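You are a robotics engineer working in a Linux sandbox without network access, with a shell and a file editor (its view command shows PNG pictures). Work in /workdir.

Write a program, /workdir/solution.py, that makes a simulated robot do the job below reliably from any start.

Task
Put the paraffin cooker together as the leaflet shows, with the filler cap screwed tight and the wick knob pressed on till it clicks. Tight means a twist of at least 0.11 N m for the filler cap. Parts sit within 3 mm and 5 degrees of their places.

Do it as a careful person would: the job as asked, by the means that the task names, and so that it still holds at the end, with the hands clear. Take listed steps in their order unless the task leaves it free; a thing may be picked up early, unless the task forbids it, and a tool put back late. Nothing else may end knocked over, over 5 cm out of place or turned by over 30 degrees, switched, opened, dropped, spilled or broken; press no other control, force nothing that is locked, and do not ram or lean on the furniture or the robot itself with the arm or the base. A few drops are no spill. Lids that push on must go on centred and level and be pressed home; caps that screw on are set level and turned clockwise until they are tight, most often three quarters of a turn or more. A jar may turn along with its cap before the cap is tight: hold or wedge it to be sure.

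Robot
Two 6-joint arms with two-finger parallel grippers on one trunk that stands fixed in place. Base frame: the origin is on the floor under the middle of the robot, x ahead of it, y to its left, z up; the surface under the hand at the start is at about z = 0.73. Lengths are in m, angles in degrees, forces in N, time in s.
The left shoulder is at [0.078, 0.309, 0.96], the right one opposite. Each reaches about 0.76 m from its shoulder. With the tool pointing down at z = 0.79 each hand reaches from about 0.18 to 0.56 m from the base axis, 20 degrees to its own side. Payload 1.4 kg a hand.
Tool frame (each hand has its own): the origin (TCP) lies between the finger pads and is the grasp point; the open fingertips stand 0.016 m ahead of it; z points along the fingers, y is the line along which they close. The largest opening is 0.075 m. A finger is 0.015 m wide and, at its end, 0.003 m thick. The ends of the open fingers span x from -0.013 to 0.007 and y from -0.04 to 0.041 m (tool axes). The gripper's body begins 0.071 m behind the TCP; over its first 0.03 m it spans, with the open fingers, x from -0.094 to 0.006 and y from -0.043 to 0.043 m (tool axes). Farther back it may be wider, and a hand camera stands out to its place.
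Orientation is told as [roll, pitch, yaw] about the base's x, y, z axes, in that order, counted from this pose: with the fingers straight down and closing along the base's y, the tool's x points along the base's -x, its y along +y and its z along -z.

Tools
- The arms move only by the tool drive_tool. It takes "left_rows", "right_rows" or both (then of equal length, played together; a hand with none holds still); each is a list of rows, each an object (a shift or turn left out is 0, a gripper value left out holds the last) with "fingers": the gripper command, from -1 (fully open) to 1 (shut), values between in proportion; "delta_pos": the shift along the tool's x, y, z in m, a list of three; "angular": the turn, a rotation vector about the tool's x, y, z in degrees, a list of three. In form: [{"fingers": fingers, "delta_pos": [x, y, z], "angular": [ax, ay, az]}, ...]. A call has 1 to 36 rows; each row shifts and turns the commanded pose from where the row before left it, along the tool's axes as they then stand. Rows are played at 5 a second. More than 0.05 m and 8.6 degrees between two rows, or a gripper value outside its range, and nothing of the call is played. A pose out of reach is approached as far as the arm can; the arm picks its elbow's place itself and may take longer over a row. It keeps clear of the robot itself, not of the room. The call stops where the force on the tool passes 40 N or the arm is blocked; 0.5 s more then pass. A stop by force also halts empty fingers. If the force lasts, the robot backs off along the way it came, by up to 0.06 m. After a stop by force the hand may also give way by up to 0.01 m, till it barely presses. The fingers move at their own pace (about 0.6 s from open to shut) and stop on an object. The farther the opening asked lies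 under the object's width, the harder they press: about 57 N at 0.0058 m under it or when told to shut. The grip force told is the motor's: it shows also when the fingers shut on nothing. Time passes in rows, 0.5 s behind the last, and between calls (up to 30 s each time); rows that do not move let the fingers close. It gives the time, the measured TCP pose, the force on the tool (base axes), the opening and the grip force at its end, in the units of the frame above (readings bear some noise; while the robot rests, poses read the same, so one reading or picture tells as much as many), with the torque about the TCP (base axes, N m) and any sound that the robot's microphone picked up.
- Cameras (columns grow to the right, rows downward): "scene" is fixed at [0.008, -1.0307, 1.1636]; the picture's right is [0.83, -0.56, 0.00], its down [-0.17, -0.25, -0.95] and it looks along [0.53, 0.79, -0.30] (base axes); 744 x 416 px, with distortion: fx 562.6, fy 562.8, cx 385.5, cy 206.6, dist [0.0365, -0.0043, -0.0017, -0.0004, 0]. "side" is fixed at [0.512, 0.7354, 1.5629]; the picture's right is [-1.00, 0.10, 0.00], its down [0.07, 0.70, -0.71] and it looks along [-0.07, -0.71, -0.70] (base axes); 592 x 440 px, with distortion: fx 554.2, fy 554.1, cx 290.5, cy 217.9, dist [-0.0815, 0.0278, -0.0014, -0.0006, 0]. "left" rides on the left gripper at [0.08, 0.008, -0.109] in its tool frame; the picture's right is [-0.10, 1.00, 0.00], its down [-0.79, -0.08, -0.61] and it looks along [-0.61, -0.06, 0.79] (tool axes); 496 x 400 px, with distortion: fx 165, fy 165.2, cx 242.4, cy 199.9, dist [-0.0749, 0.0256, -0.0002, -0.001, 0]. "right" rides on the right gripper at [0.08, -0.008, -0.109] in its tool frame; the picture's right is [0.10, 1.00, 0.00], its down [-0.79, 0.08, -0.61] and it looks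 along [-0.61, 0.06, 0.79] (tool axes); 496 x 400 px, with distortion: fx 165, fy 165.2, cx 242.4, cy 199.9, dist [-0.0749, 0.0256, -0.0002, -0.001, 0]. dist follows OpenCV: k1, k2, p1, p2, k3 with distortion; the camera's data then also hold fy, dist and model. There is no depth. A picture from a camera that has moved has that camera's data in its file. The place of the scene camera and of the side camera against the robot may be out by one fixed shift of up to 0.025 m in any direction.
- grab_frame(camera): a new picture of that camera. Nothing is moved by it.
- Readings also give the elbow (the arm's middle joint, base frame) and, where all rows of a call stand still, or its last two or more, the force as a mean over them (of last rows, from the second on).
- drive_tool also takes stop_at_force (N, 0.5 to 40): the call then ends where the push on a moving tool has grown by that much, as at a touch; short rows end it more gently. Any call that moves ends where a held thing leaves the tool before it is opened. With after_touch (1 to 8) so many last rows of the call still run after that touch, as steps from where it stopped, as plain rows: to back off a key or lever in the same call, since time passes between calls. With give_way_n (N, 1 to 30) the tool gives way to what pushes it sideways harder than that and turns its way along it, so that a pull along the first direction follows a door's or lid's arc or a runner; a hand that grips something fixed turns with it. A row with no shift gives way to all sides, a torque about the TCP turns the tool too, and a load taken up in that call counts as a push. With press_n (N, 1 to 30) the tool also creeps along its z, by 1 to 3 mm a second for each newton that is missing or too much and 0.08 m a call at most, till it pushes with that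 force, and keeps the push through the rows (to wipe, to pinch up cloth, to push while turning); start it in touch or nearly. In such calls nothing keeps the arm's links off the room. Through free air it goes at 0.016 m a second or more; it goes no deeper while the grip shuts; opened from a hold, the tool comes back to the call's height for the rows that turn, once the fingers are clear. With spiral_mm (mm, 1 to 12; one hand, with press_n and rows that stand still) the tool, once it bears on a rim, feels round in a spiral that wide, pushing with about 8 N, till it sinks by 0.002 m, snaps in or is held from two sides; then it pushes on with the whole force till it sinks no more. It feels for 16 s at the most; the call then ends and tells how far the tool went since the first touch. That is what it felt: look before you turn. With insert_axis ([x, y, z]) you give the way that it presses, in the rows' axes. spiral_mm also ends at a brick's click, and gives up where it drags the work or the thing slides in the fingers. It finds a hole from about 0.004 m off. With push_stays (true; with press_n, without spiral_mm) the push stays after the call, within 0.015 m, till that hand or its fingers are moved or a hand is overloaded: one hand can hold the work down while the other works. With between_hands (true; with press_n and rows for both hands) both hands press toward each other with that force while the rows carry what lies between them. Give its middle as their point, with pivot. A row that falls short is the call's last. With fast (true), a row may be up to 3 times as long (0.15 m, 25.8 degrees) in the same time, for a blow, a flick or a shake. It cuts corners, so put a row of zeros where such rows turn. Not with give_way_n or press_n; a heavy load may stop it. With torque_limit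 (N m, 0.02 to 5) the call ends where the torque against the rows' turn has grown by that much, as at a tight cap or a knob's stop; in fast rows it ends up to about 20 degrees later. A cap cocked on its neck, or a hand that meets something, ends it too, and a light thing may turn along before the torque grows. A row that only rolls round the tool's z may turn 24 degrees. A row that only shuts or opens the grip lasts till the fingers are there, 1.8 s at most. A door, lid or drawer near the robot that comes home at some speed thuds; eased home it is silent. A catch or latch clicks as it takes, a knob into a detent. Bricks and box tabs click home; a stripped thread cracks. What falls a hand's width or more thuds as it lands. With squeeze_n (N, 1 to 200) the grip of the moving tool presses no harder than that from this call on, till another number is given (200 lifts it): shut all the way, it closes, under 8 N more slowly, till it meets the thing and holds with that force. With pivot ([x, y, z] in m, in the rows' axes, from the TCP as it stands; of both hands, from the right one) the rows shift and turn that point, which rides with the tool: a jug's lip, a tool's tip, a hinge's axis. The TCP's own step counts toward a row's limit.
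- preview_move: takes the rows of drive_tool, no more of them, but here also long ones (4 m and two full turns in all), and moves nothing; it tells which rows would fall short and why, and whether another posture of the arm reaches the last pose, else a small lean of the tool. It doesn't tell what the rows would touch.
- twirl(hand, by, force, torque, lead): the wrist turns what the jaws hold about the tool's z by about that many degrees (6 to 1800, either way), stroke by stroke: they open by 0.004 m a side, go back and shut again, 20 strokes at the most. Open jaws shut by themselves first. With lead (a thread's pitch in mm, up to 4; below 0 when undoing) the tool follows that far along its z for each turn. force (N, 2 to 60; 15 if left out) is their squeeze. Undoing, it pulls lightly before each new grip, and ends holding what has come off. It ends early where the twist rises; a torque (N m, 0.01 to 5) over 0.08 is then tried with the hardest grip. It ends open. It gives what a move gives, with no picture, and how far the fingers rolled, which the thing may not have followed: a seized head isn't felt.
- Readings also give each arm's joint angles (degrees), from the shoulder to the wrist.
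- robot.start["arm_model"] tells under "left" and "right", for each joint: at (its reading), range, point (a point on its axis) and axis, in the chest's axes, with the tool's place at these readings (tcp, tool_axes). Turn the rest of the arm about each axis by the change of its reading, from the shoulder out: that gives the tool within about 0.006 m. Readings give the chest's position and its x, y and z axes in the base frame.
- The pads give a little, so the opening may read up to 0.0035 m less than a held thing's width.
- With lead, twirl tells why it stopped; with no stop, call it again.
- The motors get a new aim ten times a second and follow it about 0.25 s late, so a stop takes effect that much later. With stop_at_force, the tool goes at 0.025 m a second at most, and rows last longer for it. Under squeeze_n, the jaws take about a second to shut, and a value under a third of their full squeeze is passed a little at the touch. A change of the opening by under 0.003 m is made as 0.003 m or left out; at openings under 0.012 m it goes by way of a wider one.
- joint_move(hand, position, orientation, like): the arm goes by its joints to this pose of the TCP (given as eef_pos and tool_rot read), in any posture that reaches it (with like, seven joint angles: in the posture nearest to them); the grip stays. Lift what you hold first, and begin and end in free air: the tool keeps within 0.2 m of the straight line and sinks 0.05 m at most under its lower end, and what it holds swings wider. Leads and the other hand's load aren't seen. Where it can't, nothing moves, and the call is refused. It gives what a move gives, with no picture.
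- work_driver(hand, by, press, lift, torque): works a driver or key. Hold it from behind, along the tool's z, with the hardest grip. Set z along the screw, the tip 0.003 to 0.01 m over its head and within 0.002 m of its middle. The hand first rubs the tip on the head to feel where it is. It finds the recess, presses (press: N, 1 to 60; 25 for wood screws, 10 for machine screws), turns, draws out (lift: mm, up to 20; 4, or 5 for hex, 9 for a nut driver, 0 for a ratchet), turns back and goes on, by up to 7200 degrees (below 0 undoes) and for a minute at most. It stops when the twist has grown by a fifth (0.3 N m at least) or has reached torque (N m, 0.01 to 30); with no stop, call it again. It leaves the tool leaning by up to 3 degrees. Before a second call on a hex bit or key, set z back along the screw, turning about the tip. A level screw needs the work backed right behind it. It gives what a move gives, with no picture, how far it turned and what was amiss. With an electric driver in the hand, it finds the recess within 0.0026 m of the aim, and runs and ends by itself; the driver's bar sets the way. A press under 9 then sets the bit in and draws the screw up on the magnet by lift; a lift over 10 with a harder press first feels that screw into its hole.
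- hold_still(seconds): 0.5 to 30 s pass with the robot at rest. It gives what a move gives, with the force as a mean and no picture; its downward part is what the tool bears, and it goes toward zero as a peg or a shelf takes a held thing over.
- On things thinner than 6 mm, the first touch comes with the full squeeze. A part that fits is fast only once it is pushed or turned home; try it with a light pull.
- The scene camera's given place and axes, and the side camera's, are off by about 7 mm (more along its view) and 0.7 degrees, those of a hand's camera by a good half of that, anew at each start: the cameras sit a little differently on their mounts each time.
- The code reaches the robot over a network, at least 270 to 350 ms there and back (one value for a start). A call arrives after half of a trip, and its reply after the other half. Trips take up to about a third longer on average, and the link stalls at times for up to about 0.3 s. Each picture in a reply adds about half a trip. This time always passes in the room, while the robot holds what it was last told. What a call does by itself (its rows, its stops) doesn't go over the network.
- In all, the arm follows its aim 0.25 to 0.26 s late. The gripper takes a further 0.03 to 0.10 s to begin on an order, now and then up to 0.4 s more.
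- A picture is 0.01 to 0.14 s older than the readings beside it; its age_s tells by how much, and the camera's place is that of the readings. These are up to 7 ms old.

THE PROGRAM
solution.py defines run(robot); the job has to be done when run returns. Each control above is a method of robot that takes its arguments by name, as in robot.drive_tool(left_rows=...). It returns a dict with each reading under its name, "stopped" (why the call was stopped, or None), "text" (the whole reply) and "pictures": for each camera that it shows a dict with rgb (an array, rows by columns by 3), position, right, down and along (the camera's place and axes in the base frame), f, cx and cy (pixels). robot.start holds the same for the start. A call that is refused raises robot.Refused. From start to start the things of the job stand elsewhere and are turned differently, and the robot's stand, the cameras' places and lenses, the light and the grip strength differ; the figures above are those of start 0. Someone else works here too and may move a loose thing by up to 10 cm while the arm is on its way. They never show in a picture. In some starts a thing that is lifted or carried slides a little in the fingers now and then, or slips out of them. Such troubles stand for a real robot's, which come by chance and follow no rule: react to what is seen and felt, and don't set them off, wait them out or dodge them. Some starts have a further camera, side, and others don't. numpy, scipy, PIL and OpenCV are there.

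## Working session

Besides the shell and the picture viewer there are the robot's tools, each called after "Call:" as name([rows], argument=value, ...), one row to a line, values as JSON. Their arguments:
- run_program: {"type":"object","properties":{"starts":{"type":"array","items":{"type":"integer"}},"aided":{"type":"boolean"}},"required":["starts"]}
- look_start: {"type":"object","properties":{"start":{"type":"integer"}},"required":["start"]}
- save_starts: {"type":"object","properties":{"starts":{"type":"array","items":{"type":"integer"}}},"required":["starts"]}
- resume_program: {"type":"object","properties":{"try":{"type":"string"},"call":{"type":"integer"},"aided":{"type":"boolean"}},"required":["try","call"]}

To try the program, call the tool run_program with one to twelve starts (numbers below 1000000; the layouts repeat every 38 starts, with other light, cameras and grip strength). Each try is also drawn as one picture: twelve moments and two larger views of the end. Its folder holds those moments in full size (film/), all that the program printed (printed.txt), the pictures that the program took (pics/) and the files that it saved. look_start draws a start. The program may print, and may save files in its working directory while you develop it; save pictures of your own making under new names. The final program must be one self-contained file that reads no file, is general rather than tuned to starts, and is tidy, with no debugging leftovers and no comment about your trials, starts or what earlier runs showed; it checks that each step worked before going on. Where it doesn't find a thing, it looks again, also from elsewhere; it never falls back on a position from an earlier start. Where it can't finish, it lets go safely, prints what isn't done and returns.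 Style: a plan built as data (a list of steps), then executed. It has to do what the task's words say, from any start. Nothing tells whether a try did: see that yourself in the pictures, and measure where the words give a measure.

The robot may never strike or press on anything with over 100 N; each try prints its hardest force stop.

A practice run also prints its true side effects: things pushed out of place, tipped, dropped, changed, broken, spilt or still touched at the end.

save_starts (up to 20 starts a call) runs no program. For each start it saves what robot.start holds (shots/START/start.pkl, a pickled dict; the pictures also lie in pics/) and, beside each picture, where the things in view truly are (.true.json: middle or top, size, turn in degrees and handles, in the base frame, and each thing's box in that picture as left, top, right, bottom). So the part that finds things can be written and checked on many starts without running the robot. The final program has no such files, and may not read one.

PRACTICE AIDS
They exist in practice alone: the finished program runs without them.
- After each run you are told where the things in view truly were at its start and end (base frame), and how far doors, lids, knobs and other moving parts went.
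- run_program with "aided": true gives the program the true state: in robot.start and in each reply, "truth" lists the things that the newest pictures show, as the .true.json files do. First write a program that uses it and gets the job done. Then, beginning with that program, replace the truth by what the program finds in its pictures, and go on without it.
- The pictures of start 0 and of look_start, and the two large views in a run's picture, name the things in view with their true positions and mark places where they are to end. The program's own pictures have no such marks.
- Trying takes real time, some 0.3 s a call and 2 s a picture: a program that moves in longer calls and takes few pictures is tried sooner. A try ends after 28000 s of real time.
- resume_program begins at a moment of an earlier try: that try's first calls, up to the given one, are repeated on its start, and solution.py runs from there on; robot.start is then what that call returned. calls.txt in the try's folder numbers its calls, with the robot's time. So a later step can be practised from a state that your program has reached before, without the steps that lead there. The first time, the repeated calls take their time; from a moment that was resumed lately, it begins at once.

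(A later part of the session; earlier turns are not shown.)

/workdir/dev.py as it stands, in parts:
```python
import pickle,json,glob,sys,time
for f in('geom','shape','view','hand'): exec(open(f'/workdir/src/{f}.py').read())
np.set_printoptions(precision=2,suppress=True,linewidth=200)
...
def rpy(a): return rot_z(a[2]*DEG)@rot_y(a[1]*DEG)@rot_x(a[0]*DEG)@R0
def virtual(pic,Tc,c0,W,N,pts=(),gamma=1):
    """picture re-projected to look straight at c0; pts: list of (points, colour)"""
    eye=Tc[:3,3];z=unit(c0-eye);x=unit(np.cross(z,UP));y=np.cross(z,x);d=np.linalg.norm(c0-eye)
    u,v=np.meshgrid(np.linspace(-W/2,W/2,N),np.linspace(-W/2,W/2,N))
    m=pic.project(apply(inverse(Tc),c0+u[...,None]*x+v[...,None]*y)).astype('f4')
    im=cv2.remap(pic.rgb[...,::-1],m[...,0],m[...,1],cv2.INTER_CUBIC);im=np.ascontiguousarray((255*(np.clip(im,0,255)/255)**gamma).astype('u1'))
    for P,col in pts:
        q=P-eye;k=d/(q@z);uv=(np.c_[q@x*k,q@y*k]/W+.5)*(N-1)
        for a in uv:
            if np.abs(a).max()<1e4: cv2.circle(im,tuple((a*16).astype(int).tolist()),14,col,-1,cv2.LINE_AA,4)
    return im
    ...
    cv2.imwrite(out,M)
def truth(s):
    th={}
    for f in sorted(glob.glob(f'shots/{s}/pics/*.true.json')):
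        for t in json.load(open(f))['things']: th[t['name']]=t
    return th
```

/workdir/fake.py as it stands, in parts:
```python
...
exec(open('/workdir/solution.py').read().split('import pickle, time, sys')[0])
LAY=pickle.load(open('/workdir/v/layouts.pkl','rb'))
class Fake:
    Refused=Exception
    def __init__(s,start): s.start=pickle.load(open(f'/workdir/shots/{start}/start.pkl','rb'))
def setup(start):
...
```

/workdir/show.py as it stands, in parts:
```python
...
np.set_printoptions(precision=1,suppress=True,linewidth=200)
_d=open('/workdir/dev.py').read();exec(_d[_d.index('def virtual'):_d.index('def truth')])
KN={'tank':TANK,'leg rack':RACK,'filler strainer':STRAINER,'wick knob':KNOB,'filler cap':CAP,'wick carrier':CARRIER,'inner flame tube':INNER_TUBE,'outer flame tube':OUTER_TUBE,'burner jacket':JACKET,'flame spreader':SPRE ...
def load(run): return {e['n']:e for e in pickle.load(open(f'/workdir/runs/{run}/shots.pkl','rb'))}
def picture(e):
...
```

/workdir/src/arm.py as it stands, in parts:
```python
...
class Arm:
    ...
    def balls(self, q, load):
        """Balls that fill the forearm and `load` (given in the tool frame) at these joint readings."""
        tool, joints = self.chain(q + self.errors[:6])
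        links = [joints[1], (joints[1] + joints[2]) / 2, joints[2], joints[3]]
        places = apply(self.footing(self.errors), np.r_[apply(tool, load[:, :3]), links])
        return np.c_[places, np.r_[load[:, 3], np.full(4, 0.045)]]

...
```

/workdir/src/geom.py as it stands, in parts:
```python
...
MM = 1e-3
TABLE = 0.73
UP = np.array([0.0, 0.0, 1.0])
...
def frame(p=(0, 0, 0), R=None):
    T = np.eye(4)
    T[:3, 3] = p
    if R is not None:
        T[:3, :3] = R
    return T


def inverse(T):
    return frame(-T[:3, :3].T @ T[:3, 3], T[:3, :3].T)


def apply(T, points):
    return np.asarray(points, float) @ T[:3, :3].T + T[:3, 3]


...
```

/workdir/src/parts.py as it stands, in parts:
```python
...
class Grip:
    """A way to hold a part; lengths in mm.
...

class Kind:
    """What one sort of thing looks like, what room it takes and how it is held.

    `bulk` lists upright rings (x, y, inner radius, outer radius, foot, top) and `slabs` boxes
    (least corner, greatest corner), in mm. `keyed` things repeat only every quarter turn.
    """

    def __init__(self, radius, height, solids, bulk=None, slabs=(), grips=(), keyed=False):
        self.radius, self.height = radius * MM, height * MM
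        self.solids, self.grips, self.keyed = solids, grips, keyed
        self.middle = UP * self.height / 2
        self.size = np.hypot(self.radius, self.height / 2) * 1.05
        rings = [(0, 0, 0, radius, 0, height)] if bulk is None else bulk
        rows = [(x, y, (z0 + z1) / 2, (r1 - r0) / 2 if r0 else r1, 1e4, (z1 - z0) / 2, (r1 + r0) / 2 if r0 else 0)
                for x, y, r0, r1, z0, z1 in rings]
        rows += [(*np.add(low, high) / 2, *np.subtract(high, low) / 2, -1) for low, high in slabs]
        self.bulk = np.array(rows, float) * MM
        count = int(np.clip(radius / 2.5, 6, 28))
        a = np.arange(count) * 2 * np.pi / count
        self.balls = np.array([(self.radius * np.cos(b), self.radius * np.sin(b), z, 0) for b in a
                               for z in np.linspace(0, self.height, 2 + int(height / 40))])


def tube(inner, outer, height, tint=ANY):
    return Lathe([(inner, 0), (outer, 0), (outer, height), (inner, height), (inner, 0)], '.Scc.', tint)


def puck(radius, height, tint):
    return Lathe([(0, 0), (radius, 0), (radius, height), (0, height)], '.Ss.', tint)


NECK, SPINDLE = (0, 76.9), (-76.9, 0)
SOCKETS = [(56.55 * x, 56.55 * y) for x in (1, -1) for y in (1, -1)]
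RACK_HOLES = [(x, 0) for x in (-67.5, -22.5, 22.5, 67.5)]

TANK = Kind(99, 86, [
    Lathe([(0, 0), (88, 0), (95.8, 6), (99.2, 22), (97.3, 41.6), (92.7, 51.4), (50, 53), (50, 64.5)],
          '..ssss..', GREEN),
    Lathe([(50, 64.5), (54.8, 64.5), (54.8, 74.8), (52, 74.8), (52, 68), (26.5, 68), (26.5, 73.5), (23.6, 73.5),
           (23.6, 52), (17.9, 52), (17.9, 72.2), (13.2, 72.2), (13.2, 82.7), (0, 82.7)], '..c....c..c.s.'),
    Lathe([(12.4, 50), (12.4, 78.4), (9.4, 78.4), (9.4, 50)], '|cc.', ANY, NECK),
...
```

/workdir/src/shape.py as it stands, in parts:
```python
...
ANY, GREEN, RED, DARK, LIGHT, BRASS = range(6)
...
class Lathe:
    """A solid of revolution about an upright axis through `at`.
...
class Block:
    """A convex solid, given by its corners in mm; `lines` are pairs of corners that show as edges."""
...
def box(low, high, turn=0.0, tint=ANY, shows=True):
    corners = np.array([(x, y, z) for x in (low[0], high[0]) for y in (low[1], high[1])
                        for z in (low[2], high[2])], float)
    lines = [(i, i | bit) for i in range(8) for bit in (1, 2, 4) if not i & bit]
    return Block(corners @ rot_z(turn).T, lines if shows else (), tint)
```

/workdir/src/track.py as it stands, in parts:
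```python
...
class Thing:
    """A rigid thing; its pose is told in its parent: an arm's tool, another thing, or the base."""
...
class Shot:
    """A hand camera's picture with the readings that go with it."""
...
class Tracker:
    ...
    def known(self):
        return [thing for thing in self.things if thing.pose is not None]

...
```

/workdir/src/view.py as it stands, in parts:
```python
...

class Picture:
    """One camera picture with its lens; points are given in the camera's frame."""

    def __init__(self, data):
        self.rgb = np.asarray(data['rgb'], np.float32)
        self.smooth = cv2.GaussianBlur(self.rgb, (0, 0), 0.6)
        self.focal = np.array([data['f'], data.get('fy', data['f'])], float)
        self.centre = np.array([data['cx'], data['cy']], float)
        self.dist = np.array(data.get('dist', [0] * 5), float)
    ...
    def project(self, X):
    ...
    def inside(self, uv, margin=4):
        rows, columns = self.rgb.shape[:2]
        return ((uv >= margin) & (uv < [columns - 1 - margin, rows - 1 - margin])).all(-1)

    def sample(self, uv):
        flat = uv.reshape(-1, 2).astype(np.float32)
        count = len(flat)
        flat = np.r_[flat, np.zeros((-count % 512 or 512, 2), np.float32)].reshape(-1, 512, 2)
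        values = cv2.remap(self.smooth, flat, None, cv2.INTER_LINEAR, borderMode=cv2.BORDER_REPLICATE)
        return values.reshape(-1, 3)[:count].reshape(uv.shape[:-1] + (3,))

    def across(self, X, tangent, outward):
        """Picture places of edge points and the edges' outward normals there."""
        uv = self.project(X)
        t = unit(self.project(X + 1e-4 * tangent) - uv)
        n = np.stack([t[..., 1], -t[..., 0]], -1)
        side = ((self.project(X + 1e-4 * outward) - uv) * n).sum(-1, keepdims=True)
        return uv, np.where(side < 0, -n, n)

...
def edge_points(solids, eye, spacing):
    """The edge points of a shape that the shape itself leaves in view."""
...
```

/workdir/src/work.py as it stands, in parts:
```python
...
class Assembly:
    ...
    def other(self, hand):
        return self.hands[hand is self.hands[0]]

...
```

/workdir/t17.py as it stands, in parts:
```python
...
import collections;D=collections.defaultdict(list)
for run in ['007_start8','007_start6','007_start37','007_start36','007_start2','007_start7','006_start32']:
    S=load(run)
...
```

```bash
cd /workdir; cp -r src src_old; python3 - <<'E'
import re
p='src/parts.py';s=open(p).read()
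s=s[:s.index('class Kind:')]+'''class Kind:
    """What one sort of thing looks like, what room it takes and how it is held.

    `spots` are points (x, y, z, tint) of a telling colour. `bulk` lists upright rings (x, y, inner
    radius, outer radius, foot, top) and `slabs` boxes (least corner, greatest corner), all in mm.
    `keyed` things repeat only every quarter turn.
    """

    def __init__(self, radius, height, solids, spots=(), bulk=None, slabs=(), grips=(), keyed=False):
        self.radius, self.height = radius * MM, height * MM
        self.solids, self.grips, self.keyed = solids, grips, keyed
        self.spots = np.reshape(spots, (-1, 4)) * [MM, MM, MM, 1]
        self.middle = UP * self.height / 2
        self.size = np.hypot(self.radius, self.height / 2) * 1.05
        rings = [(0, 0, 0, radius, 0, height)] if bulk is None else bulk
        rows = [(x, y, (z0 + z1) / 2, (r1 - r0) / 2 if r0 else r1, 1e4, (z1 - z0) / 2, (r1 + r0) / 2 if r0 else 0)
                for x, y, r0, r1, z0, z1 in rings]
        rows += [(*np.add(low, high) / 2, *np.subtract(high, low) / 2, -1) for low, high in slabs]
        self.bulk = np.array(rows, float) * MM
        self.balls = MM * np.array([spot for z in np.linspace(0, height, 2 + int(height / 40))
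                                    for spot in ring(radius, z, 0, int(np.clip(radius / 2.5, 6, 28)))])


def ring(radius, height, value, count=6, at=(0, 0)):
    return [(at[0] + radius * np.cos(a), at[1] + radius * np.sin(a), height, value)
            for a in np.arange(count) * 2 * np.pi / count]


def tube(inner, outer, height):
    return Lathe([(inner, 0), (outer, 0), (outer, height), (inner, height), (inner, 0)], '.Scc.')


def puck(radius, height, tint):
    return Lathe([(0, 0), (radius, 0), (radius, height), (0, height)], '.Ss.', tint)


def rod(at=(0, 0), foot=0):
    return Lathe(np.add([(0, 0), (4, 0), (6, 2), (6, 123), (4, 125), (0, 125)], (0, foot)), '.sS.s.', ANY, at)


NECK, SPINDLE = (0, 76.9), (-76.9, 0)
SOCKETS = [(56.55 * x, 56.55 * y) for x in (1, -1) for y in (1, -1)]
RACK_HOLES, RACK_FLOOR = [(x, 0) for x in (-67.5, -22.5, 22.5, 67.5)], 6

BARE_TANK = Kind(99, 86, [
    Lathe([(0, 0), (88, 0), (95.8, 6), (99.2, 22), (97.3, 41.6), (92.7, 51.4), (50, 53), (50, 64.5)],
          '..ssss..', GREEN),
    Lathe([(50, 64.5), (54.8, 64.5), (54.8, 74.8), (52, 74.8), (52, 68), (26.5, 68), (26.5, 73.5), (23.6, 73.5),
           (23.6, 52), (17.9, 52), (17.9, 72.2), (13.2, 72.2), (13.2, 82.7), (0, 82.7)], '..c....c..c.s.')],
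    spots=ring(80, 45, GREEN, 12))
TANK = Kind(99, 86, [
    *BARE_TANK.solids,
    Lathe([(12.4, 50), (12.4, 78.4), (9.4, 78.4), (9.4, 50)], '|cc.', ANY, NECK),
    Lathe([(6.6, 50), (6.6, 70.3), (2.2, 70.3), (2.2, 86), (0, 86)], '|c|s.', ANY, SPINDLE),
    *(Lathe([(9.6, 50), (9.6, 75), (6.3, 75), (6.3, 50)], '|cc.', ANY, at) for at in SOCKETS)],
    spots=ring(8, 66, BRASS, 6, NECK) + ring(3, 62, BRASS, 3, SPINDLE),
    bulk=[(0, 0, 0, 99, 0, 53), (0, 0, 0, 55, 0, 75), (0, 0, 0, 14, 0, 83), (*NECK, 0, 12.5, 0, 79),
          (*SPINDLE, 0, 6.6, 0, 86), *((*at, 0, 9.6, 0, 75) for at in SOCKETS)], keyed=True)
STRAINER = Kind(12, 32, [Lathe([(0, 0), (8.2, 0), (8.2, 22), (11.9, 22), (11.9, 32), (6.5, 32), (6.5, 3), (0, 3)],
                               '.S.Scc..')], ring(9, 31, LIGHT), grips=[Grip(24, 22.5)])
KNOB = Kind(15, 19, [puck(15, 19, ANY)], ring(9, 15, DARK), grips=[Grip(30, 4)])
CAP = Kind(17, 23, [puck(17, 23, RED)], ring(11, 19, RED), grips=[Grip(34, 5)])
CARRIER = Kind(22.6, 38, [Lathe([(18.2, 0), (22.6, 0), (22.6, 23), (22.6, 38), (18.2, 38), (18.2, 0)], '.SCcc.')],
               ring(20.4, 37, LIGHT), grips=[Grip(45, 27)])
INNER_TUBE = Kind(18, 85, [tube(14.6, 17.8, 85)], ring(12, 70, DARK), grips=[Grip(36, 50)])
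OUTER_TUBE = Kind(30, 84, [tube(26.8, 29.9, 84)], ring(24, 70, DARK), grips=[Grip(60, 52)])
JACKET = Kind(50, 94, [tube(47.5, 49.6, 94)], bulk=[(0, 0, 47, 50, 0, 94)],
              grips=[Grip(3, 72, gap=6, aside=y) for y in (-48.5, 48.5)])
SPREADER = Kind(24, 27, [Lathe([(0, 0), (13, 0), (13, 10.4), (23.5, 10.4), (23.5, 12.4), (5.9, 12.4), (5.9, 26.5),
                                (0, 26.5)], '...ss|c.')], ring(16, 12, BRASS),
                bulk=[(0, 0, 0, 24, 0, 12.5), (0, 0, 0, 6, 0, 27)], grips=[Grip(12, 15)])
LEG = Kind(6, 125, [rod()], grips=[Grip(12, 98)])
TOP = Kind(99, 28, [Lathe([(55.7, 11.6), (98.5, 11.6), (98.5, 28.5), (96, 28.5), (96, 15), (55.7, 15), (55.7, 11.6)],
                          'sSs..s.', GREEN)], ring(77, 15, GREEN, 12),
           bulk=[(0, 0, 55, 99, 0, 15), (0, 0, 95, 99, 0, 28)],
           grips=[Grip(44, 4, aside=y) for y in (-77, 77)], keyed=True)
POT_STAND = Kind(92.5, 30, [Lathe([(84.5, 0), (92.5, 0), (92.5, 7), (84.5, 7), (84.5, 0)], 'ssss.', DARK),
                            *(box((38, -2, 7), (92, 2, 30), k * np.pi / 2, DARK) for k in range(4))],
                 ring(50, 20, DARK, 4) + ring(75, 20, DARK, 4), bulk=[(0, 0, 84, 92.5, 0, 7)],
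                 slabs=[((38, -2, 0), (92, 2, 30)), ((-92, -2, 0), (-38, 2, 30)),
                        ((-2, 38, 0), (2, 92, 30)), ((-2, -92, 0), (2, -38, 30))],
                 grips=[Grip(4, 8, ahead=x, square=True) for x in (-55, 50)], keyed=True)
RACK = Kind(92, 28, [box((-89, -17, 0), (89, 17, 28))], bulk=[], slabs=[((-90, -18, 0), (90, 18, 29))], keyed=True)
FULL_RACK = Kind(92, 131, [*RACK.solids, *(rod(at, RACK_FLOOR) for at in RACK_HOLES)], keyed=True)
PACK = Kind(80, 36, [box((-75, -27.5, 0), (75, 27.5, 36))], [(x, y, 34, BRASS) for x in (-60, 0, 60) for y in (-21, 21)],
            bulk=[], slabs=[((-77, -29, 0), (77, 29, 38))], keyed=True)
LEAFLET = Kind(225, 262, [Block([(x + dx, y, z) for dx in (0, 2) for y in (-210, 210) for x, z in ((-74, 4), (74, 261))],
                                [(0, 1), (0, 2), (1, 3), (2, 3)], LIGHT)],
               [(x, y, z, LIGHT) for x, z in ((-69, 13), (-30, 80), (69, 252)) for y in (-200, 200)], bulk=[],
               slabs=[((-76 + 19 * k, -212, 0), (110, 212, 37 + 33 * k)) for k in range(8)], keyed=True)


'''
open(p,'w').write(s)
p='src/view.py';s=open(p).read()
s=s.replace('''    def sample(self, uv):
        flat = uv.reshape(-1, 2).astype(np.float32)
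        count = len(flat)
        flat = np.r_[flat, np.zeros((-count % 512 or 512, 2), np.float32)].reshape(-1, 512, 2)
        values = cv2.remap(self.smooth, flat, None, cv2.INTER_LINEAR, borderMode=cv2.BORDER_REPLICATE)
        return values.reshape(-1, 3)[:count].reshape(uv.shape[:-1] + (3,))
''','''    def sample(self, uv):
        return sample(self.smooth, uv)
''').replace('''class Picture:''','''def sample(image, uv):
    flat = uv.reshape(-1, 2).astype(np.float32)
    count = len(flat)
    flat = np.r_[flat, np.zeros((-count % 512 or 512, 2), np.float32)].reshape(-1, 512, 2)
    values = cv2.remap(image, flat, None, cv2.INTER_LINEAR, borderMode=cv2.BORDER_REPLICATE)
    return values.reshape(-1, image.shape[2])[:count].reshape(uv.shape[:-1] + image.shape[2:])


class Picture:''')
open(p,'w').write(s)
E
cat > src/find.py <<'E'
# --------------------------------------------------------------------------- finding

def ramp(value, low, high):
    return np.clip((value - low) / (high - low), 0, 1)


class Clues:
    """What a picture tells a search: the direction of its edges, its colours and what is in the way."""

    def __init__(self, shot, things):
        self.shot, self.camera = shot, shot.camera
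        image = shot.picture.smooth
        du, dv = (cv2.Sobel(image, -1, *order, scale=1 / 8) for order in ((1, 0), (0, 1)))
        power = (du * du + dv * dv).sum(-1) + 60
        doubled = np.dstack([(du * du - dv * dv).sum(-1) / power, 2 * (du * dv).sum(-1) / power])
        self.edges = np.dstack([cv2.GaussianBlur(doubled, (0, 0), 0.6), self.depth(things)])
        r, g, b = np.moveaxis(image + 10, -1, 0)
        total = r + g + b
        red, yellow, bright = (r - g) / total, (r + g - 2 * b) / 2 / total, total / 3
        grey = ramp(yellow, 0.085, 0.04) * ramp(np.abs(red), 0.1, 0.05)
        self.colours = {GREEN: ramp(red, -0.04, -0.14), RED: ramp(red, 0.15, 0.27),
                        DARK: np.maximum(ramp(bright, 100, 55), grey * ramp(bright, 170, 120)) * ramp(red, -0.15, -0.05),
                        LIGHT: grey * ramp(bright, 80, 140), BRASS: ramp(yellow, 0.11, 0.22) * ramp(red, 0.3, 0.2)}

    def depth(self, things):
        """For each pixel, how far away the gripper or a known thing blocks the view."""
        picture = self.shot.picture
        depth = np.full(picture.rgb.shape[:2], 9, np.float32)
        back = inverse(self.camera)
        covers = [(apply(inverse(self.shot.arm.eye), block.corners), 0) for block in self.shot.blocks]
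        covers += [(apply(back @ thing.world, thing.kind.balls[:, :3]), np.linalg.norm(apply(back, thing.place)))
                   for thing in things if thing.kind.solid]
        for X, far in sorted(covers, key=lambda cover: -cover[1]):
            X = X[X[:, 2] > 0.25 * np.linalg.norm(X, axis=1)]
            if len(X) > 2:
                hull = cv2.convexHull(picture.project(X).astype(np.int32))
                cv2.fillConvexPoly(depth, hull, far)
                cv2.polylines(depth, [hull], True, far, 3 if far else 7)
        depth[:2] = depth[-2:] = depth[:, :2] = depth[:, -2:] = 0
        return depth

    def evidence(self, kind, poses):
        """Sums over the edges and over the spots of a shape at places near each other.

        The rows are: agreement of the edges, their share in view, and the same for the spots.
        """
        picture, sums = self.shot.picture, np.zeros((4, len(poses)), np.float32)
        back = inverse(self.camera)
        mean = frame(poses[:, :3, 3].mean(0), poses[0, :3, :3])
        T = back @ mean
        centre = apply(T, kind.middle)
        far = np.linalg.norm(centre)
        if far > 0.62 + kind.radius or centre[2] < 0.4 * far or not picture.inside(picture.project(centre), -40):
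            return sums
        moves = ((poses[:, :3, 3] - mean[:3, 3]) @ back[:3, :3].T).astype(np.float32)[:, None]

        def seen(points):
            X = apply(T, points).astype(np.float32) + moves
            uv = picture.project(X)
            values = sample(self.edges, uv)
            return uv, values, (values[..., 2] ** 2 > (X * X).sum(-1)) & (X[..., 2] > 0.05)

        E = edge_points(kind.solids, inverse(T)[:3, 3], kind.size / 8)
        E = E[np.linspace(0, len(E) - 1, min(len(E), 48)).astype(int)]
        if len(E):
            n = picture.across(apply(T, E[:, :3]), E[:, 3:6] @ T[:3, :3].T, E[:, 6:9] @ T[:3, :3].T)[1]
            _, values, visible = seen(E[:, :3])
            agreement = values[..., 0] * (n[:, 0] ** 2 - n[:, 1] ** 2) + values[..., 1] * 2 * n[:, 0] * n[:, 1]
            sums[:2] = (agreement * visible).mean(1), visible.mean(1)
        if len(kind.spots):
            uv, _, visible = seen(kind.spots[:, :3])
            colour = sample(self.colours[kind.spots[0, 3]][..., None], uv)[..., 0]
            sums[2:] = (colour * visible).mean(1), visible.mean(1)
        return sums * min(1, (0.3 / far) ** 2)


def scores(clues, kind, poses):
    """How well the pictures speak for a shape at each of these places."""
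    edge, edge_share, colour, colour_share = sum(c.evidence(kind, poses) for c in clues)
    return edge / (edge_share + 0.3) * (0.25 + 0.75 * colour / (colour_share + 0.05) if len(kind.spots) else 1)


def likely_places(clues, kind, area, attitudes, step):
    """The best place in each tile of the table within (x0, x1, y0, y1), with its score, the best first."""
    side = step * int(np.ceil(0.08 / step))
    offsets = np.stack(np.meshgrid(*[np.arange(0, side - 1e-6, step)] * 2), -1).reshape(-1, 2)
    found = []
    for x in np.arange(area[0], area[1], side):
        for y in np.arange(area[2], area[3], side):
            for T in attitudes:
                poses = np.tile(T, (len(offsets), 1, 1))
                poses[:, :2, 3] += offsets + (x, y)
                values = scores(clues, kind, poses)
                found.append((values.max(), poses[values.argmax()]))
    found.sort(key=lambda entry: -entry[0])
    places = [apply(T, kind.middle) for _, T in found]
    return [entry for i, entry in enumerate(found[:40])
            if all(np.linalg.norm(places[i] - other) > 0.02 for other in places[:i])]


E
sed -i 's/        self.middle = UP \* self.height \/ 2/        self.middle = UP * self.height \/ 2\n        self.solid = not slabs/' src/parts.py
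cat > fd.py <<'E'
import pickle,time,sys
exec(''.join(open(f'/workdir/src/{f}.py').read() for f in 'geom shape view hand parts arm track motion find work'.split()))
np.set_printoptions(precision=2,suppress=True,linewidth=200)
_d=open('/workdir/dev.py').read();exec(_d[_d.index('def virtual'):_d.index('def truth')])
LAY=pickle.load(open('/workdir/v/layouts.pkl','rb'))
def data(e):
    T=e['told'];return dict(rgb=e['rgb'],f=e['focal'][0],fy=e['focal'][1],cx=e['centre'][0],cy=e['centre'][1],dist=e['dist'],position=T[:3,3],right=T[:3,0],down=T[:3,1],along=T[:3,2])
class Fake:
    Refused=Exception
    def __init__(s,start): s.start=pickle.load(open(f'/workdir/shots/{start}/start.pkl','rb'))
def loadrun(run,count=12):
    S=pickle.load(open(f'/workdir/runs/{run}/shots.pkl','rb'))[:count];start=int(run.split('start')[1])
    job=Assembly(Fake(start if start<38 else 0));H={h.name:h for h in job.hands};shots=[]
    for e in S:
        h=H[e['hand']];h.mount=inverse(e['reading'])@e['told'];h.opening=e['opening'];shots.append(Shot(h,data(e)))
    return job,shots,S,LAY[start%38]
RUNS=['007_start8','007_start6','007_start37','007_start36','007_start2','007_start7','006_start32']
E
cat > t18.py <<'E'
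exec(open('fd.py').read())
for run in RUNS:
    job,shots,S,L=loadrun(run)
    for h in job.hands: h.errors=[e for e in S if e['hand']==h.name][-1]['errors'].copy();h.errors[22:]=0
    W=S[0]['things'];known=[];print(run)
    for name,kind,step in [('tank',BARE_TANK,.005),('cooker top',TOP,.005),('leg rack',FULL_RACK,.004),('burner jacket',JACKET,.004),('pot stand',POT_STAND,.004),('outer flame tube',OUTER_TUBE,.004),('inner flame tube',INNER_TUBE,.004),('wick carrier',CARRIER,.003),('flame spreader',SPREADER,.003),('filler cap',CAP,.003),('wick knob',KNOB,.003),('filler strainer',STRAINER,.003),('pack',PACK,.005),('leaflet',LEAFLET,.008)]:
        t=time.time();cl=[Clues(s,known) for s in shots]
        R=likely_places(cl,kind,(.13,.87,-.72,.56 if name!='leaflet' else .9),[frame(TABLE*UP)],step)
        tr=W.get(name,W['leg rack'])[:2,3]
        print(f'  {name:18s}',' | '.join(f'{v:.2f} {np.round((T[:2,3]-tr)/MM).astype(int)}' for v,T in R[:3]),round(time.time()-t,1))
        th=Thing(name,kind if kind is not FULL_RACK else RACK);th.pose=W.get(name,R[0][1]);known.append(th)
    if len(sys.argv)>1: break
E
python3 t18.py 1
```

```text
007_start8
  tank               0.44 [ 1 -2] | 0.22 [ 61 218] | 0.16 [ 86 228] 3.8
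  cooker top         0.67 [-1  1] | 0.38 [ -86 -229] | 0.17 [  4 -34] 3.2
  leg rack           0.43 [0 1] | 0.22 [-88   1] | 0.20 [92  1] 5.5
  burner jacket      0.65 [ 1 -4] | 0.25 [-103  436] | 0.19 [-31 948] 3.0
  pot stand          0.50 [-1 -3] | 0.10 [-349  -99] | 0.10 [  7 709] 6.1
  outer flame tube   0.68 [ 1 -1] | 0.17 [125 203] | 0.16 [ 233 -249] 2.3
  inner flame tube   0.65 [ 1 -1] | 0.25 [ 21 111] | 0.19 [-175  -93] 2.5
  wick carrier       0.57 [ 1 -1] | 0.18 [ 286 -172] | 0.18 [ 400 -217] 4.5
  flame spreader     0.41 [ 1 -1] | 0.17 [ 76 914] | 0.16 [-101  122] 4.3
  filler cap         0.44 [2 0] | 0.12 [-205  -27] | 0.12 [65 84] 4.6
  wick knob          0.68 [-1  0] | 0.35 [ -82 -672] | 0.29 [  29 -789] 3.8
  filler strainer    0.56 [0 0] | 0.15 [309 -54] | 0.14 [ 468 -129] 4.5
  pack               0.53 [ -1 115] | 0.18 [-26  55] | 0.14 [  4 -50] 2.7
  leaflet            0.60 [ 220 -367] | 0.38 [244 393] | 0.32 [ 220 -295] 1.9
```

```bash
cd /workdir; python3 t18.py > v/o.txt; sort -s -k1,2 v/o.txt | grep -v start | cut -c1-100
```

```text
  burner jacket      0.65 [ 1 -4] | 0.25 [-103  436] | 0.19 [-31 948] 2.5
  burner jacket      0.29 [103 428] | 0.26 [-13  20] | 0.21 [ 307 1036] 2.8
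  burner jacket      0.50 [ 1 -5] | 0.28 [-103  455] | 0.22 [ 213 1091] 3.7
  burner jacket      0.48 [2 0] | 0.26 [-30 408] | 0.21 [-30 616] 3.4
  burner jacket      0.65 [-1 -1] | 0.28 [-61 375] | 0.20 [-17 899] 2.8
  burner jacket      0.65 [ 1 -5] | 0.26 [-103  379] | 0.20 [-35 899] 2.8
  burner jacket      0.51 [-3 -2] | 0.23 [-19 402] | 0.22 [  9 582] 2.7
  cooker top         0.67 [-1  1] | 0.38 [ -86 -229] | 0.17 [  4 -34] 3.8
  cooker top         0.70 [-2  1] | 0.40 [ -87 -234] | 0.17 [-27  -4] 2.9
  cooker top         0.67 [ 0 -2] | 0.42 [ -90 -232] | 0.17 [  5 498] 4.5
  cooker top         0.72 [ 2 -1] | 0.40 [ -23 -226] | 0.13 [ -23 -251] 3.9
  cooker top         0.71 [-1  0] | 0.39 [ -36 -230] | 0.12 [  -6 -225] 3.0
  cooker top         0.67 [-3  1] | 0.39 [ -73 -229] | 0.09 [  27 -149] 2.9
  cooker top         0.65 [-2  2] | 0.37 [ -57 -233] | 0.21 [ -2 -28] 2.9
  filler cap         0.44 [2 0] | 0.12 [-205  -27] | 0.12 [65 84] 4.6
  filler cap         0.47 [-1  1] | 0.16 [44 88] | 0.16 [-154 -713] 4.7
  filler cap         0.63 [1 1] | 0.14 [-26 466] | 0.11 [-101  466] 4.4
  filler cap         0.51 [-1  0] | 0.15 [152 165] | 0.15 [  38 -738] 4.1
  filler cap         0.31 [0 2] | 0.14 [-288 -748] | 0.14 [-177   98] 4.5
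  filler cap         0.65 [-1  1] | 0.15 [416  61] | 0.14 [  20 -425] 3.8
  filler cap         0.71 [-1  0] | 0.19 [275 537] | 0.13 [  26 -141] 3.7
  filler strainer    0.56 [0 0] | 0.15 [309 -54] | 0.14 [ 468 -129] 4.4
  filler strainer    0.45 [0 0] | 0.17 [-42  99] | 0.16 [297  12] 4.3
  filler strainer    0.62 [-1  1] | 0.16 [ 314 -194] | 0.12 [ 485 -452] 4.7
  filler strainer    0.41 [ 0 -1] | 0.17 [-336   98] | 0.11 [  24 -130] 4.3
  filler strainer    0.61 [ 0 -1] | 0.15 [-108 -679] | 0.14 [264  14] 4.2
  filler strainer    0.66 [0 0] | 0.12 [570  78] | 0.12 [567 -63] 3.8
  filler strainer    0.46 [-1  0] | 0.12 [ 302 -135] | 0.10 [ 413 -405] 4.0
  flame spreader     0.41 [ 1 -1] | 0.17 [ 76 914] | 0.16 [-101  122] 4.7
  flame spreader     0.30 [-20  18] | 0.18 [112 915] | 0.16 [ -2 912] 5.1
  flame spreader     0.45 [ 0 -2] | 0.14 [ 21 586] | 0.13 [108 772] 4.7
  flame spreader     0.45 [0 0] | 0.23 [  36 -249] | 0.15 [129 648] 4.1
  flame spreader     0.52 [-1  0] | 0.15 [113 840] | 0.14 [-13 510] 4.7
  flame spreader     0.53 [-1 -1] | 0.17 [311  95] | 0.16 [170 695] 4.1
  flame spreader     0.50 [-2 -1] | 0.15 [130 644] | 0.14 [ 46 338] 3.9
  inner flame tube   0.65 [ 1 -1] | 0.25 [ 21 111] | 0.19 [-175  -93] 2.2
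  inner flame tube   0.30 [-4 10] | 0.23 [ 4 90] | 0.19 [-88 110] 2.7
  inner flame tube   0.34 [-1  1] | 0.25 [ 83 -63] | 0.18 [ 63 -67] 3.3
  inner flame tube   0.48 [2 0] | 0.29 [ 10 128] | 0.22 [-106  852] 2.9
  inner flame tube   0.64 [-1  1] | 0.26 [ 15 129] | 0.17 [-113  601] 2.9
  inner flame tube   0.44 [3 0] | 0.24 [-261 -212] | 0.17 [-493 -348] 2.9
  inner flame tube   0.41 [-5  1] | 0.18 [ 15 -79] | 0.15 [ 163 -103] 2.6
  leaflet            0.57 [ 213 -399] | 0.44 [237 385] | 0.23 [429 137] 1.8
  leaflet            0.59 [241 387] | 0.50 [ 233 -397] | 0.32 [225 371] 2.5
  leaflet            0.60 [ 220 -367] | 0.38 [244 393] | 0.32 [ 220 -295] 1.9
  leaflet            0.64 [ 224 -375] | 0.34 [240 385] | 0.26 [ 224 -463] 1.8
  leaflet            0.64 [ 221 -385] | 0.46 [237 383] | 0.29 [ 221 -473] 1.9
  leaflet            0.68 [ 226 -345] | 0.43 [ 243 -361] | 0.38 [243 391] 1.6
  leaflet            0.74 [ 231 -353] | 0.61 [239 383] | 0.36 [263 407] 1.9
  leg rack           0.43 [0 1] | 0.22 [-88   1] | 0.20 [92  1] 6.0
  leg rack           0.38 [ 1 -1] | 0.26 [-47  -1] | 0.22 [-91  -1] 5.4
  leg rack           0.48 [-1 -1] | 0.31 [47 -1] | 0.20 [-89  -1] 6.7
  leg rack           0.50 [0 1] | 0.31 [44  1] | 0.22 [-88   1] 6.5
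  leg rack           0.45 [-3 -1] | 0.35 [-47  -1] | 0.17 [89 -1] 5.2
  leg rack           0.47 [-2 -1] | 0.19 [87 -1] | 0.18 [-94  -1] 5.3
  leg rack           0.42 [1 1] | 0.30 [-43   1] | 0.19 [89  1] 5.1
  outer flame tube   0.68 [ 1 -1] | 0.17 [125 203] | 0.16 [ 233 -249] 2.3
  outer flame tube   0.32 [-4  4] | 0.14 [ 68 204] | 0.14 [-104  748] 3.1
  outer flame tube   0.47 [-1  1] | 0.19 [103 193] | 0.18 [311 249] 3.4
  outer flame tube   0.57 [ 1 -1] | 0.18 [141 239] | 0.17 [-115 -121] 3.4
  outer flame tube   0.60 [-1 -2] | 0.17 [-89 234] | 0.15 [171  54] 3.1
  outer flame tube   0.60 [ 2 -4] | 0.16 [-246 -140] | 0.16 [ 182 -108] 3.1
  outer flame tube   0.46 [-6 -1] | 0.18 [198   7] | 0.16 [158  -5] 2.8
  pack               0.46 [ -2 115] | 0.27 [-32 115] | 0.17 [-17  55] 2.6
  pack               0.50 [ -3 115] | 0.18 [-12  55] | 0.15 [ -8 -50] 2.4
  pack               0.52 [ -7 115] | 0.12 [-12 -55] | 0.11 [-12  10] 2.6
  pack               0.52 [ -7 115] | 0.33 [-32 115] | 0.20 [-22  55] 2.6
  pack               0.53 [ -1 115] | 0.18 [-26  55] | 0.14 [  4 -50] 2.6
  pack               0.55 [ -7 115] | 0.21 [ 23 115] | 0.15 [-62 115] 2.8
  pack               0.56 [ -6 115] | 0.24 [-61 115] | 0.23 [ 24 115] 2.6
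  pot stand          0.50 [-1 -3] | 0.10 [-349  -99] | 0.10 [  7 709] 4.9
  pot stand          0.20 [-13   8] | 0.09 [-249  120] | 0.08 [-269  480] 6.0
  pot stand          0.47 [-2 -3] | 0.11 [-78 245] | 0.08 [-126    1] 9.9
  pot stand          0.38 [-2 -2] | 0.08 [-114    6] | 0.08 [-54 218] 7.3
  pot stand          0.47 [ 2 -3] | 0.09 [-290   25] | 0.08 [-290  157] 6.1
  pot stand          0.53 [ 2 -2] | 0.09 [-14 582] | 0.08 [-378 -126] 6.1
  pot stand          0.48 [-2 -1] | 0.07 [ -6 451] | 0.06 [-58 207] 5.6
  tank               0.39 [-2 -1] | 0.22 [ 63 224] | 0.15 [ 68 269] 3.6
  tank               0.40 [0 2] | 0.21 [ 40 222] | 0.16 [ 15 247] 3.3
  tank               0.44 [ 1 -2] | 0.22 [ 61 218] | 0.16 [ 86 228] 4.4
  tank               0.44 [ 1 -1] | 0.20 [ 51 214] | 0.16 [ 51 244] 3.7
  tank               0.46 [ 1 -2] | 0.20 [ 11 203] | 0.10 [-19 213] 3.8
  tank               0.47 [-1  1] | 0.23 [ 19 231] | 0.11 [29  6] 3.4
  tank               0.48 [-2  0] | 0.24 [ 68 240] | 0.12 [ 78 745] 5.0
  wick carrier       0.57 [ 1 -1] | 0.18 [ 286 -172] | 0.18 [ 400 -217] 3.9
  wick carrier       0.40 [3 1] | 0.26 [  33 -506] | 0.21 [363 -71] 5.0
  wick carrier       0.66 [1 0] | 0.21 [ 286 -117] | 0.15 [ -86 -399] 5.1
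  wick carrier       0.42 [2 0] | 0.25 [-265 -390] | 0.19 [ 47 159] 4.4
  wick carrier       0.68 [-1 -1] | 0.22 [356 -16] | 0.14 [ 335 -148] 3.7
  wick carrier       0.44 [ 1 -1] | 0.17 [403  26] | 0.16 [370  23] 4.3
  wick carrier       0.33 [0 1] | 0.19 [321 -29] | 0.15 [270 -23] 4.1
  wick knob          0.68 [-1  0] | 0.35 [ -82 -672] | 0.29 [  29 -789] 4.4
  wick knob          0.56 [  -7 -595] | 0.41 [2 2] | 0.24 [-106  236] 4.1
  wick knob          0.72 [ 0 -1] | 0.35 [   6 -301] | 0.24 [ 312 -157] 4.5
  wick knob          0.57 [1 1] | 0.39 [  31 -812] | 0.26 [-107 -845] 4.0
  wick knob          0.62 [-2  0] | 0.26 [ 157 -618] | 0.23 [ 109 -399] 4.3
  wick knob          0.58 [1 1] | 0.50 [ -80 -389] | 0.27 [-422  -65] 3.7
  wick knob          0.68 [1 0] | 0.25 [ 229 -366] | 0.24 [  19 -531] 3.7
```

```bash
cd /workdir; grep -h -v "look " runs/006_start2/out.txt | cut -c1-170 | sed -n 5,60p; grep -h "SAYS" runs/00[67]*/out.txt | sed 's/^\[[0-9]*\] *//; s/[0-9.]\+/#/g' | sort | uniq -c | cut -c1-330; ls runs/007_start6; grep -i -B1 -A3 "thread\|went" runs/007_start6/*.txt | head -20
```

```text
[26] == filler strainer left lean 10 yaw -60 cost 2.49 t 47.3 real 61
[36] held [ 5.5  0.  39. ] 0.0222
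[37] held [ 5.2  0.1 38.8]
[42] over [-0.3 -1.2 84.7] tilt [0.  0.4] lag [-0.4 -0.5  1.2] F [0.2 0.2 0. ] M [-0.01, 0.0, 0.03] open 0.0222
[43] near [-0.6  1.  80.3] tilt [-0.2 -0.1] lag [-1.1  0.4  1.1] F [ 0.9 -0.7  0.7] M [-0.04, 0.01, 0.02] open 0.0222
[44] in6 [-0.2  0.6 72.5] tilt [-0.3  0. ] lag [-0.9  0.1  1.3] F [ 1.1  0.1 -1.2] M [-0.04, 0.0, 0.03] open 0.0222
[45]    SAYS stopped in row 11 (left hand): the force on the tool changed by as much as was asked; the commanded pose now lies on the row's line, as far along as the tool
[45] down [ 0.1  0.6 57.2] tilt [-0.2 -0. ] lag [0. 0. 0.] F [-0.5  0.2  0.1] M [-0.04, -0.01, 0.0] open 0.0222
[46] seen [-0.7  0.3 57.1] tilt [-0.2  0.2] lag [-0.6  0.  -0.1] F [-0.5  0.2  0.1] M [-0.04, -0.01, 0.0] open 0.0222
[50] left [-0.5  0.3 57.4] tilt [-0.7  0.6]
[50] truth {'name': 'filler strainer', 'centre': [0.416, 0.071, 0.802], 'size': [0.024, 0.024, 0.032], 'yaw': 109.0, 'tilt': 0, 'foot_top_z': [0.786, 0.818]} [0.421, -0.0
[50] == wick knob left lean 20 yaw 30 cost 2.49 t 89.2 real 121
[59] held [ 4.1 -0.  20.8] 0.0281
[60] held [ 3.6  0.  20.9]
[65] over [ 0.6  0.2 92.6] tilt [0.1 0.2] lag [-0.   0.1  1.4] F [ 0.7 -0.8 -0.8] M [0.0, -0.01, -0.01] open 0.0281
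[66] near [ 0.2  0.9 85.9] tilt [0.2 0. ] lag [ 0.2  1.  -0.7] F [ 0.3 -0.1 -0.3] M [0.02, 0.03, -0.01] open 0.0281
[67] in6 [ 1.2 -0.4 79.9] tilt [-0.1  0.4] lag [ 1.1 -0.1  1.2] F [ 0.1 -0.6  0.2] M [-0.02, 0.02, 0.0] open 0.0281
[68]    SAYS stopped in row 8 (left hand): the force on the tool changed by as much as was asked; the commanded pose now lies on the row's line, as far along as the tool 
[68] down [ 1.6 -0.6 71.5] tilt [-0.2  0.4] lag [0. 0. 0.] F [-0.2 -0.6  1.4] M [0.02, 0.01, 0.03] open 0.0281
[69] push [ 1.2 -0.2 70.9] tilt [-0.   0.1] lag [-0.4  0.3  2.4] F [ 0.2 -0.1  6. ] M [0.01, 0.0, -0.02] open 0.0281
[70] push [ 1.7 -0.  69.7] tilt [-0.1  0. ] lag [0.  0.5 4.2] F [-0.7  0.5 14.3] M [0.0, 0.0, -0.04] open 0.0281
[71]    SAYS heard: snap
[71] push [ 1.9  0.1 68.5] tilt [-0.2 -0.1] lag [0.2 0.6 6. ] F [-0.2  0.3 13.9] M [-0.07, 0.15, 0.04] open 0.0281
[72] push [ 1.6  0.  68.1] tilt [-0.2 -0.1] lag [-0.1  0.5  8.6] F [-2.2  2.2 19.4] M [-0.07, 0.1, 0.03] open 0.0281
[73] push [ 1.4  0.  67.3] tilt [-0.2 -0.1] lag [-0.3  0.5 10.8] F [-2.5  3.5 25. ] M [-0.15, 0.15, 0.0] open 0.0281
[74] push [ 1.6  0.9 65.4] tilt [-0.4 -0.1] lag [-0.2  1.3 11.9] F [-3.9  4.1 26.7] M [-0.15, 0.11, 0.06] open 0.0281
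[75] seen [ 4.  -0.5 66.8] tilt [ 0.1 -0.2] lag [-0.6  1.1 11.7] F [-3.9  4.1 26.7] M [-0.15, 0.11, 0.06] open 0.0281
[81] left [ 2.6  2.1 63.6] tilt [ 0.3 -0.8]
[81] truth {'name': 'wick knob', 'centre': [0.344, -0.01, 0.81], 'size': [0.03, 0.03, 0.019], 'yaw': -103.0, 'tilt': 0, 'foot_top_z': [0.801, 0.82]} [0.421, -0.006, 0.773
[81] == filler cap left lean 28 yaw 0 cost 3.67 t 141.4 real 208
[91] held [ 7.2 -0.  21.4] 0.0324
[92] held [ 7.1  0.1 21.6]
[97] over [-1.4 -1.  92.6] tilt [-0.   0.6] lag [-1.1 -0.3 -0.7] F [0.4 1.1 0.3] M [0.02, 0.01, 0.01] open 0.0324
[98] near [ 0.9 -0.7 90.6] tilt [-0.3  0.2] lag [-0.2 -0.9 -0.5] F [-0.2 -0.8 -0.1] M [0.01, -0.01, -0.02] open 0.0324
[99] in6 [ 1.5 -0.8 84. ] tilt [-0.3  0.2] lag [ 0.3 -1.   0.8] F [0.1 0.1 0.2] M [0.01, 0.03, 0.01] open 0.0324
[100]    SAYS stopped in row 8 (left hand): the force on the tool changed by as much as was asked; the commanded pose now lies on the row's line, as far along as the tool
[100] down [ 1.7 -1.  74.6] tilt [-0.2  0.4] lag [0. 0. 0.] F [-0.6 -0.2  0.8] M [0.16, 0.12, 0.02] open 0.0324
[101] push [ 1.7 -0.5 73.6] tilt [-0.1  0.4] lag [0.  0.5 2. ] F [-1.   1.7  8.1] M [0.19, 0.26, -0.02] open 0.0324
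[102] push [ 0.9 -1.3 73.1] tilt [-0.   0.4] lag [-0.7 -0.3  4.5] F [-0.1  1.2 13.9] M [0.27, 0.11, 0.01] open 0.0324
[103] seen [ 0.  -2.7 73.5] tilt [0.2 0.3] lag [-1.4 -0.   4.4] F [-0.1  1.2 13.9] M [0.27, 0.11, 0.01] open 0.0324
[108] left [ 0.2 -2.9 73.5] tilt [-0.4  0.3]
[108] truth {'name': 'filler cap', 'centre': [0.417, 0.072, 0.816], 'size': [0.034, 0.034, 0.023], 'yaw': -177.0, 'tilt': 0, 'foot_top_z': [0.805, 0.828]} [0.421, -0.005,
[108] == wick carrier right lean 42 yaw 45 cost 8.02 t 189.0 real 288
[120] held [21.1 -0.1 30.8] 0.0437
[121] held [20.7 -0.1 30.8]
[121] TROUBLE the right hand cannot bring the wick carrier there
      2 SAYS heard: snap
      3 SAYS right hand out of reach, approached as far as the arm can: row # (row #: the arm would meet the robot's body; short by # m and # degrees)
     12 SAYS stopped in row # (left hand): the force on the tool changed by as much as was asked; the commanded pose now lies on the row's line, as far along as the tool got
      5 SAYS stopped in row # (right hand): the force on the tool changed by as much as was asked; the commanded pose now lies on the row's line, as far along as the tool got
      1 SAYS stopped in row # (right hand): the held thing left the tool; the commanded pose is now the measured one
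calls.txt
film
film.png
out.txt
pics
printed.txt
shots.pkl
solution.py
```

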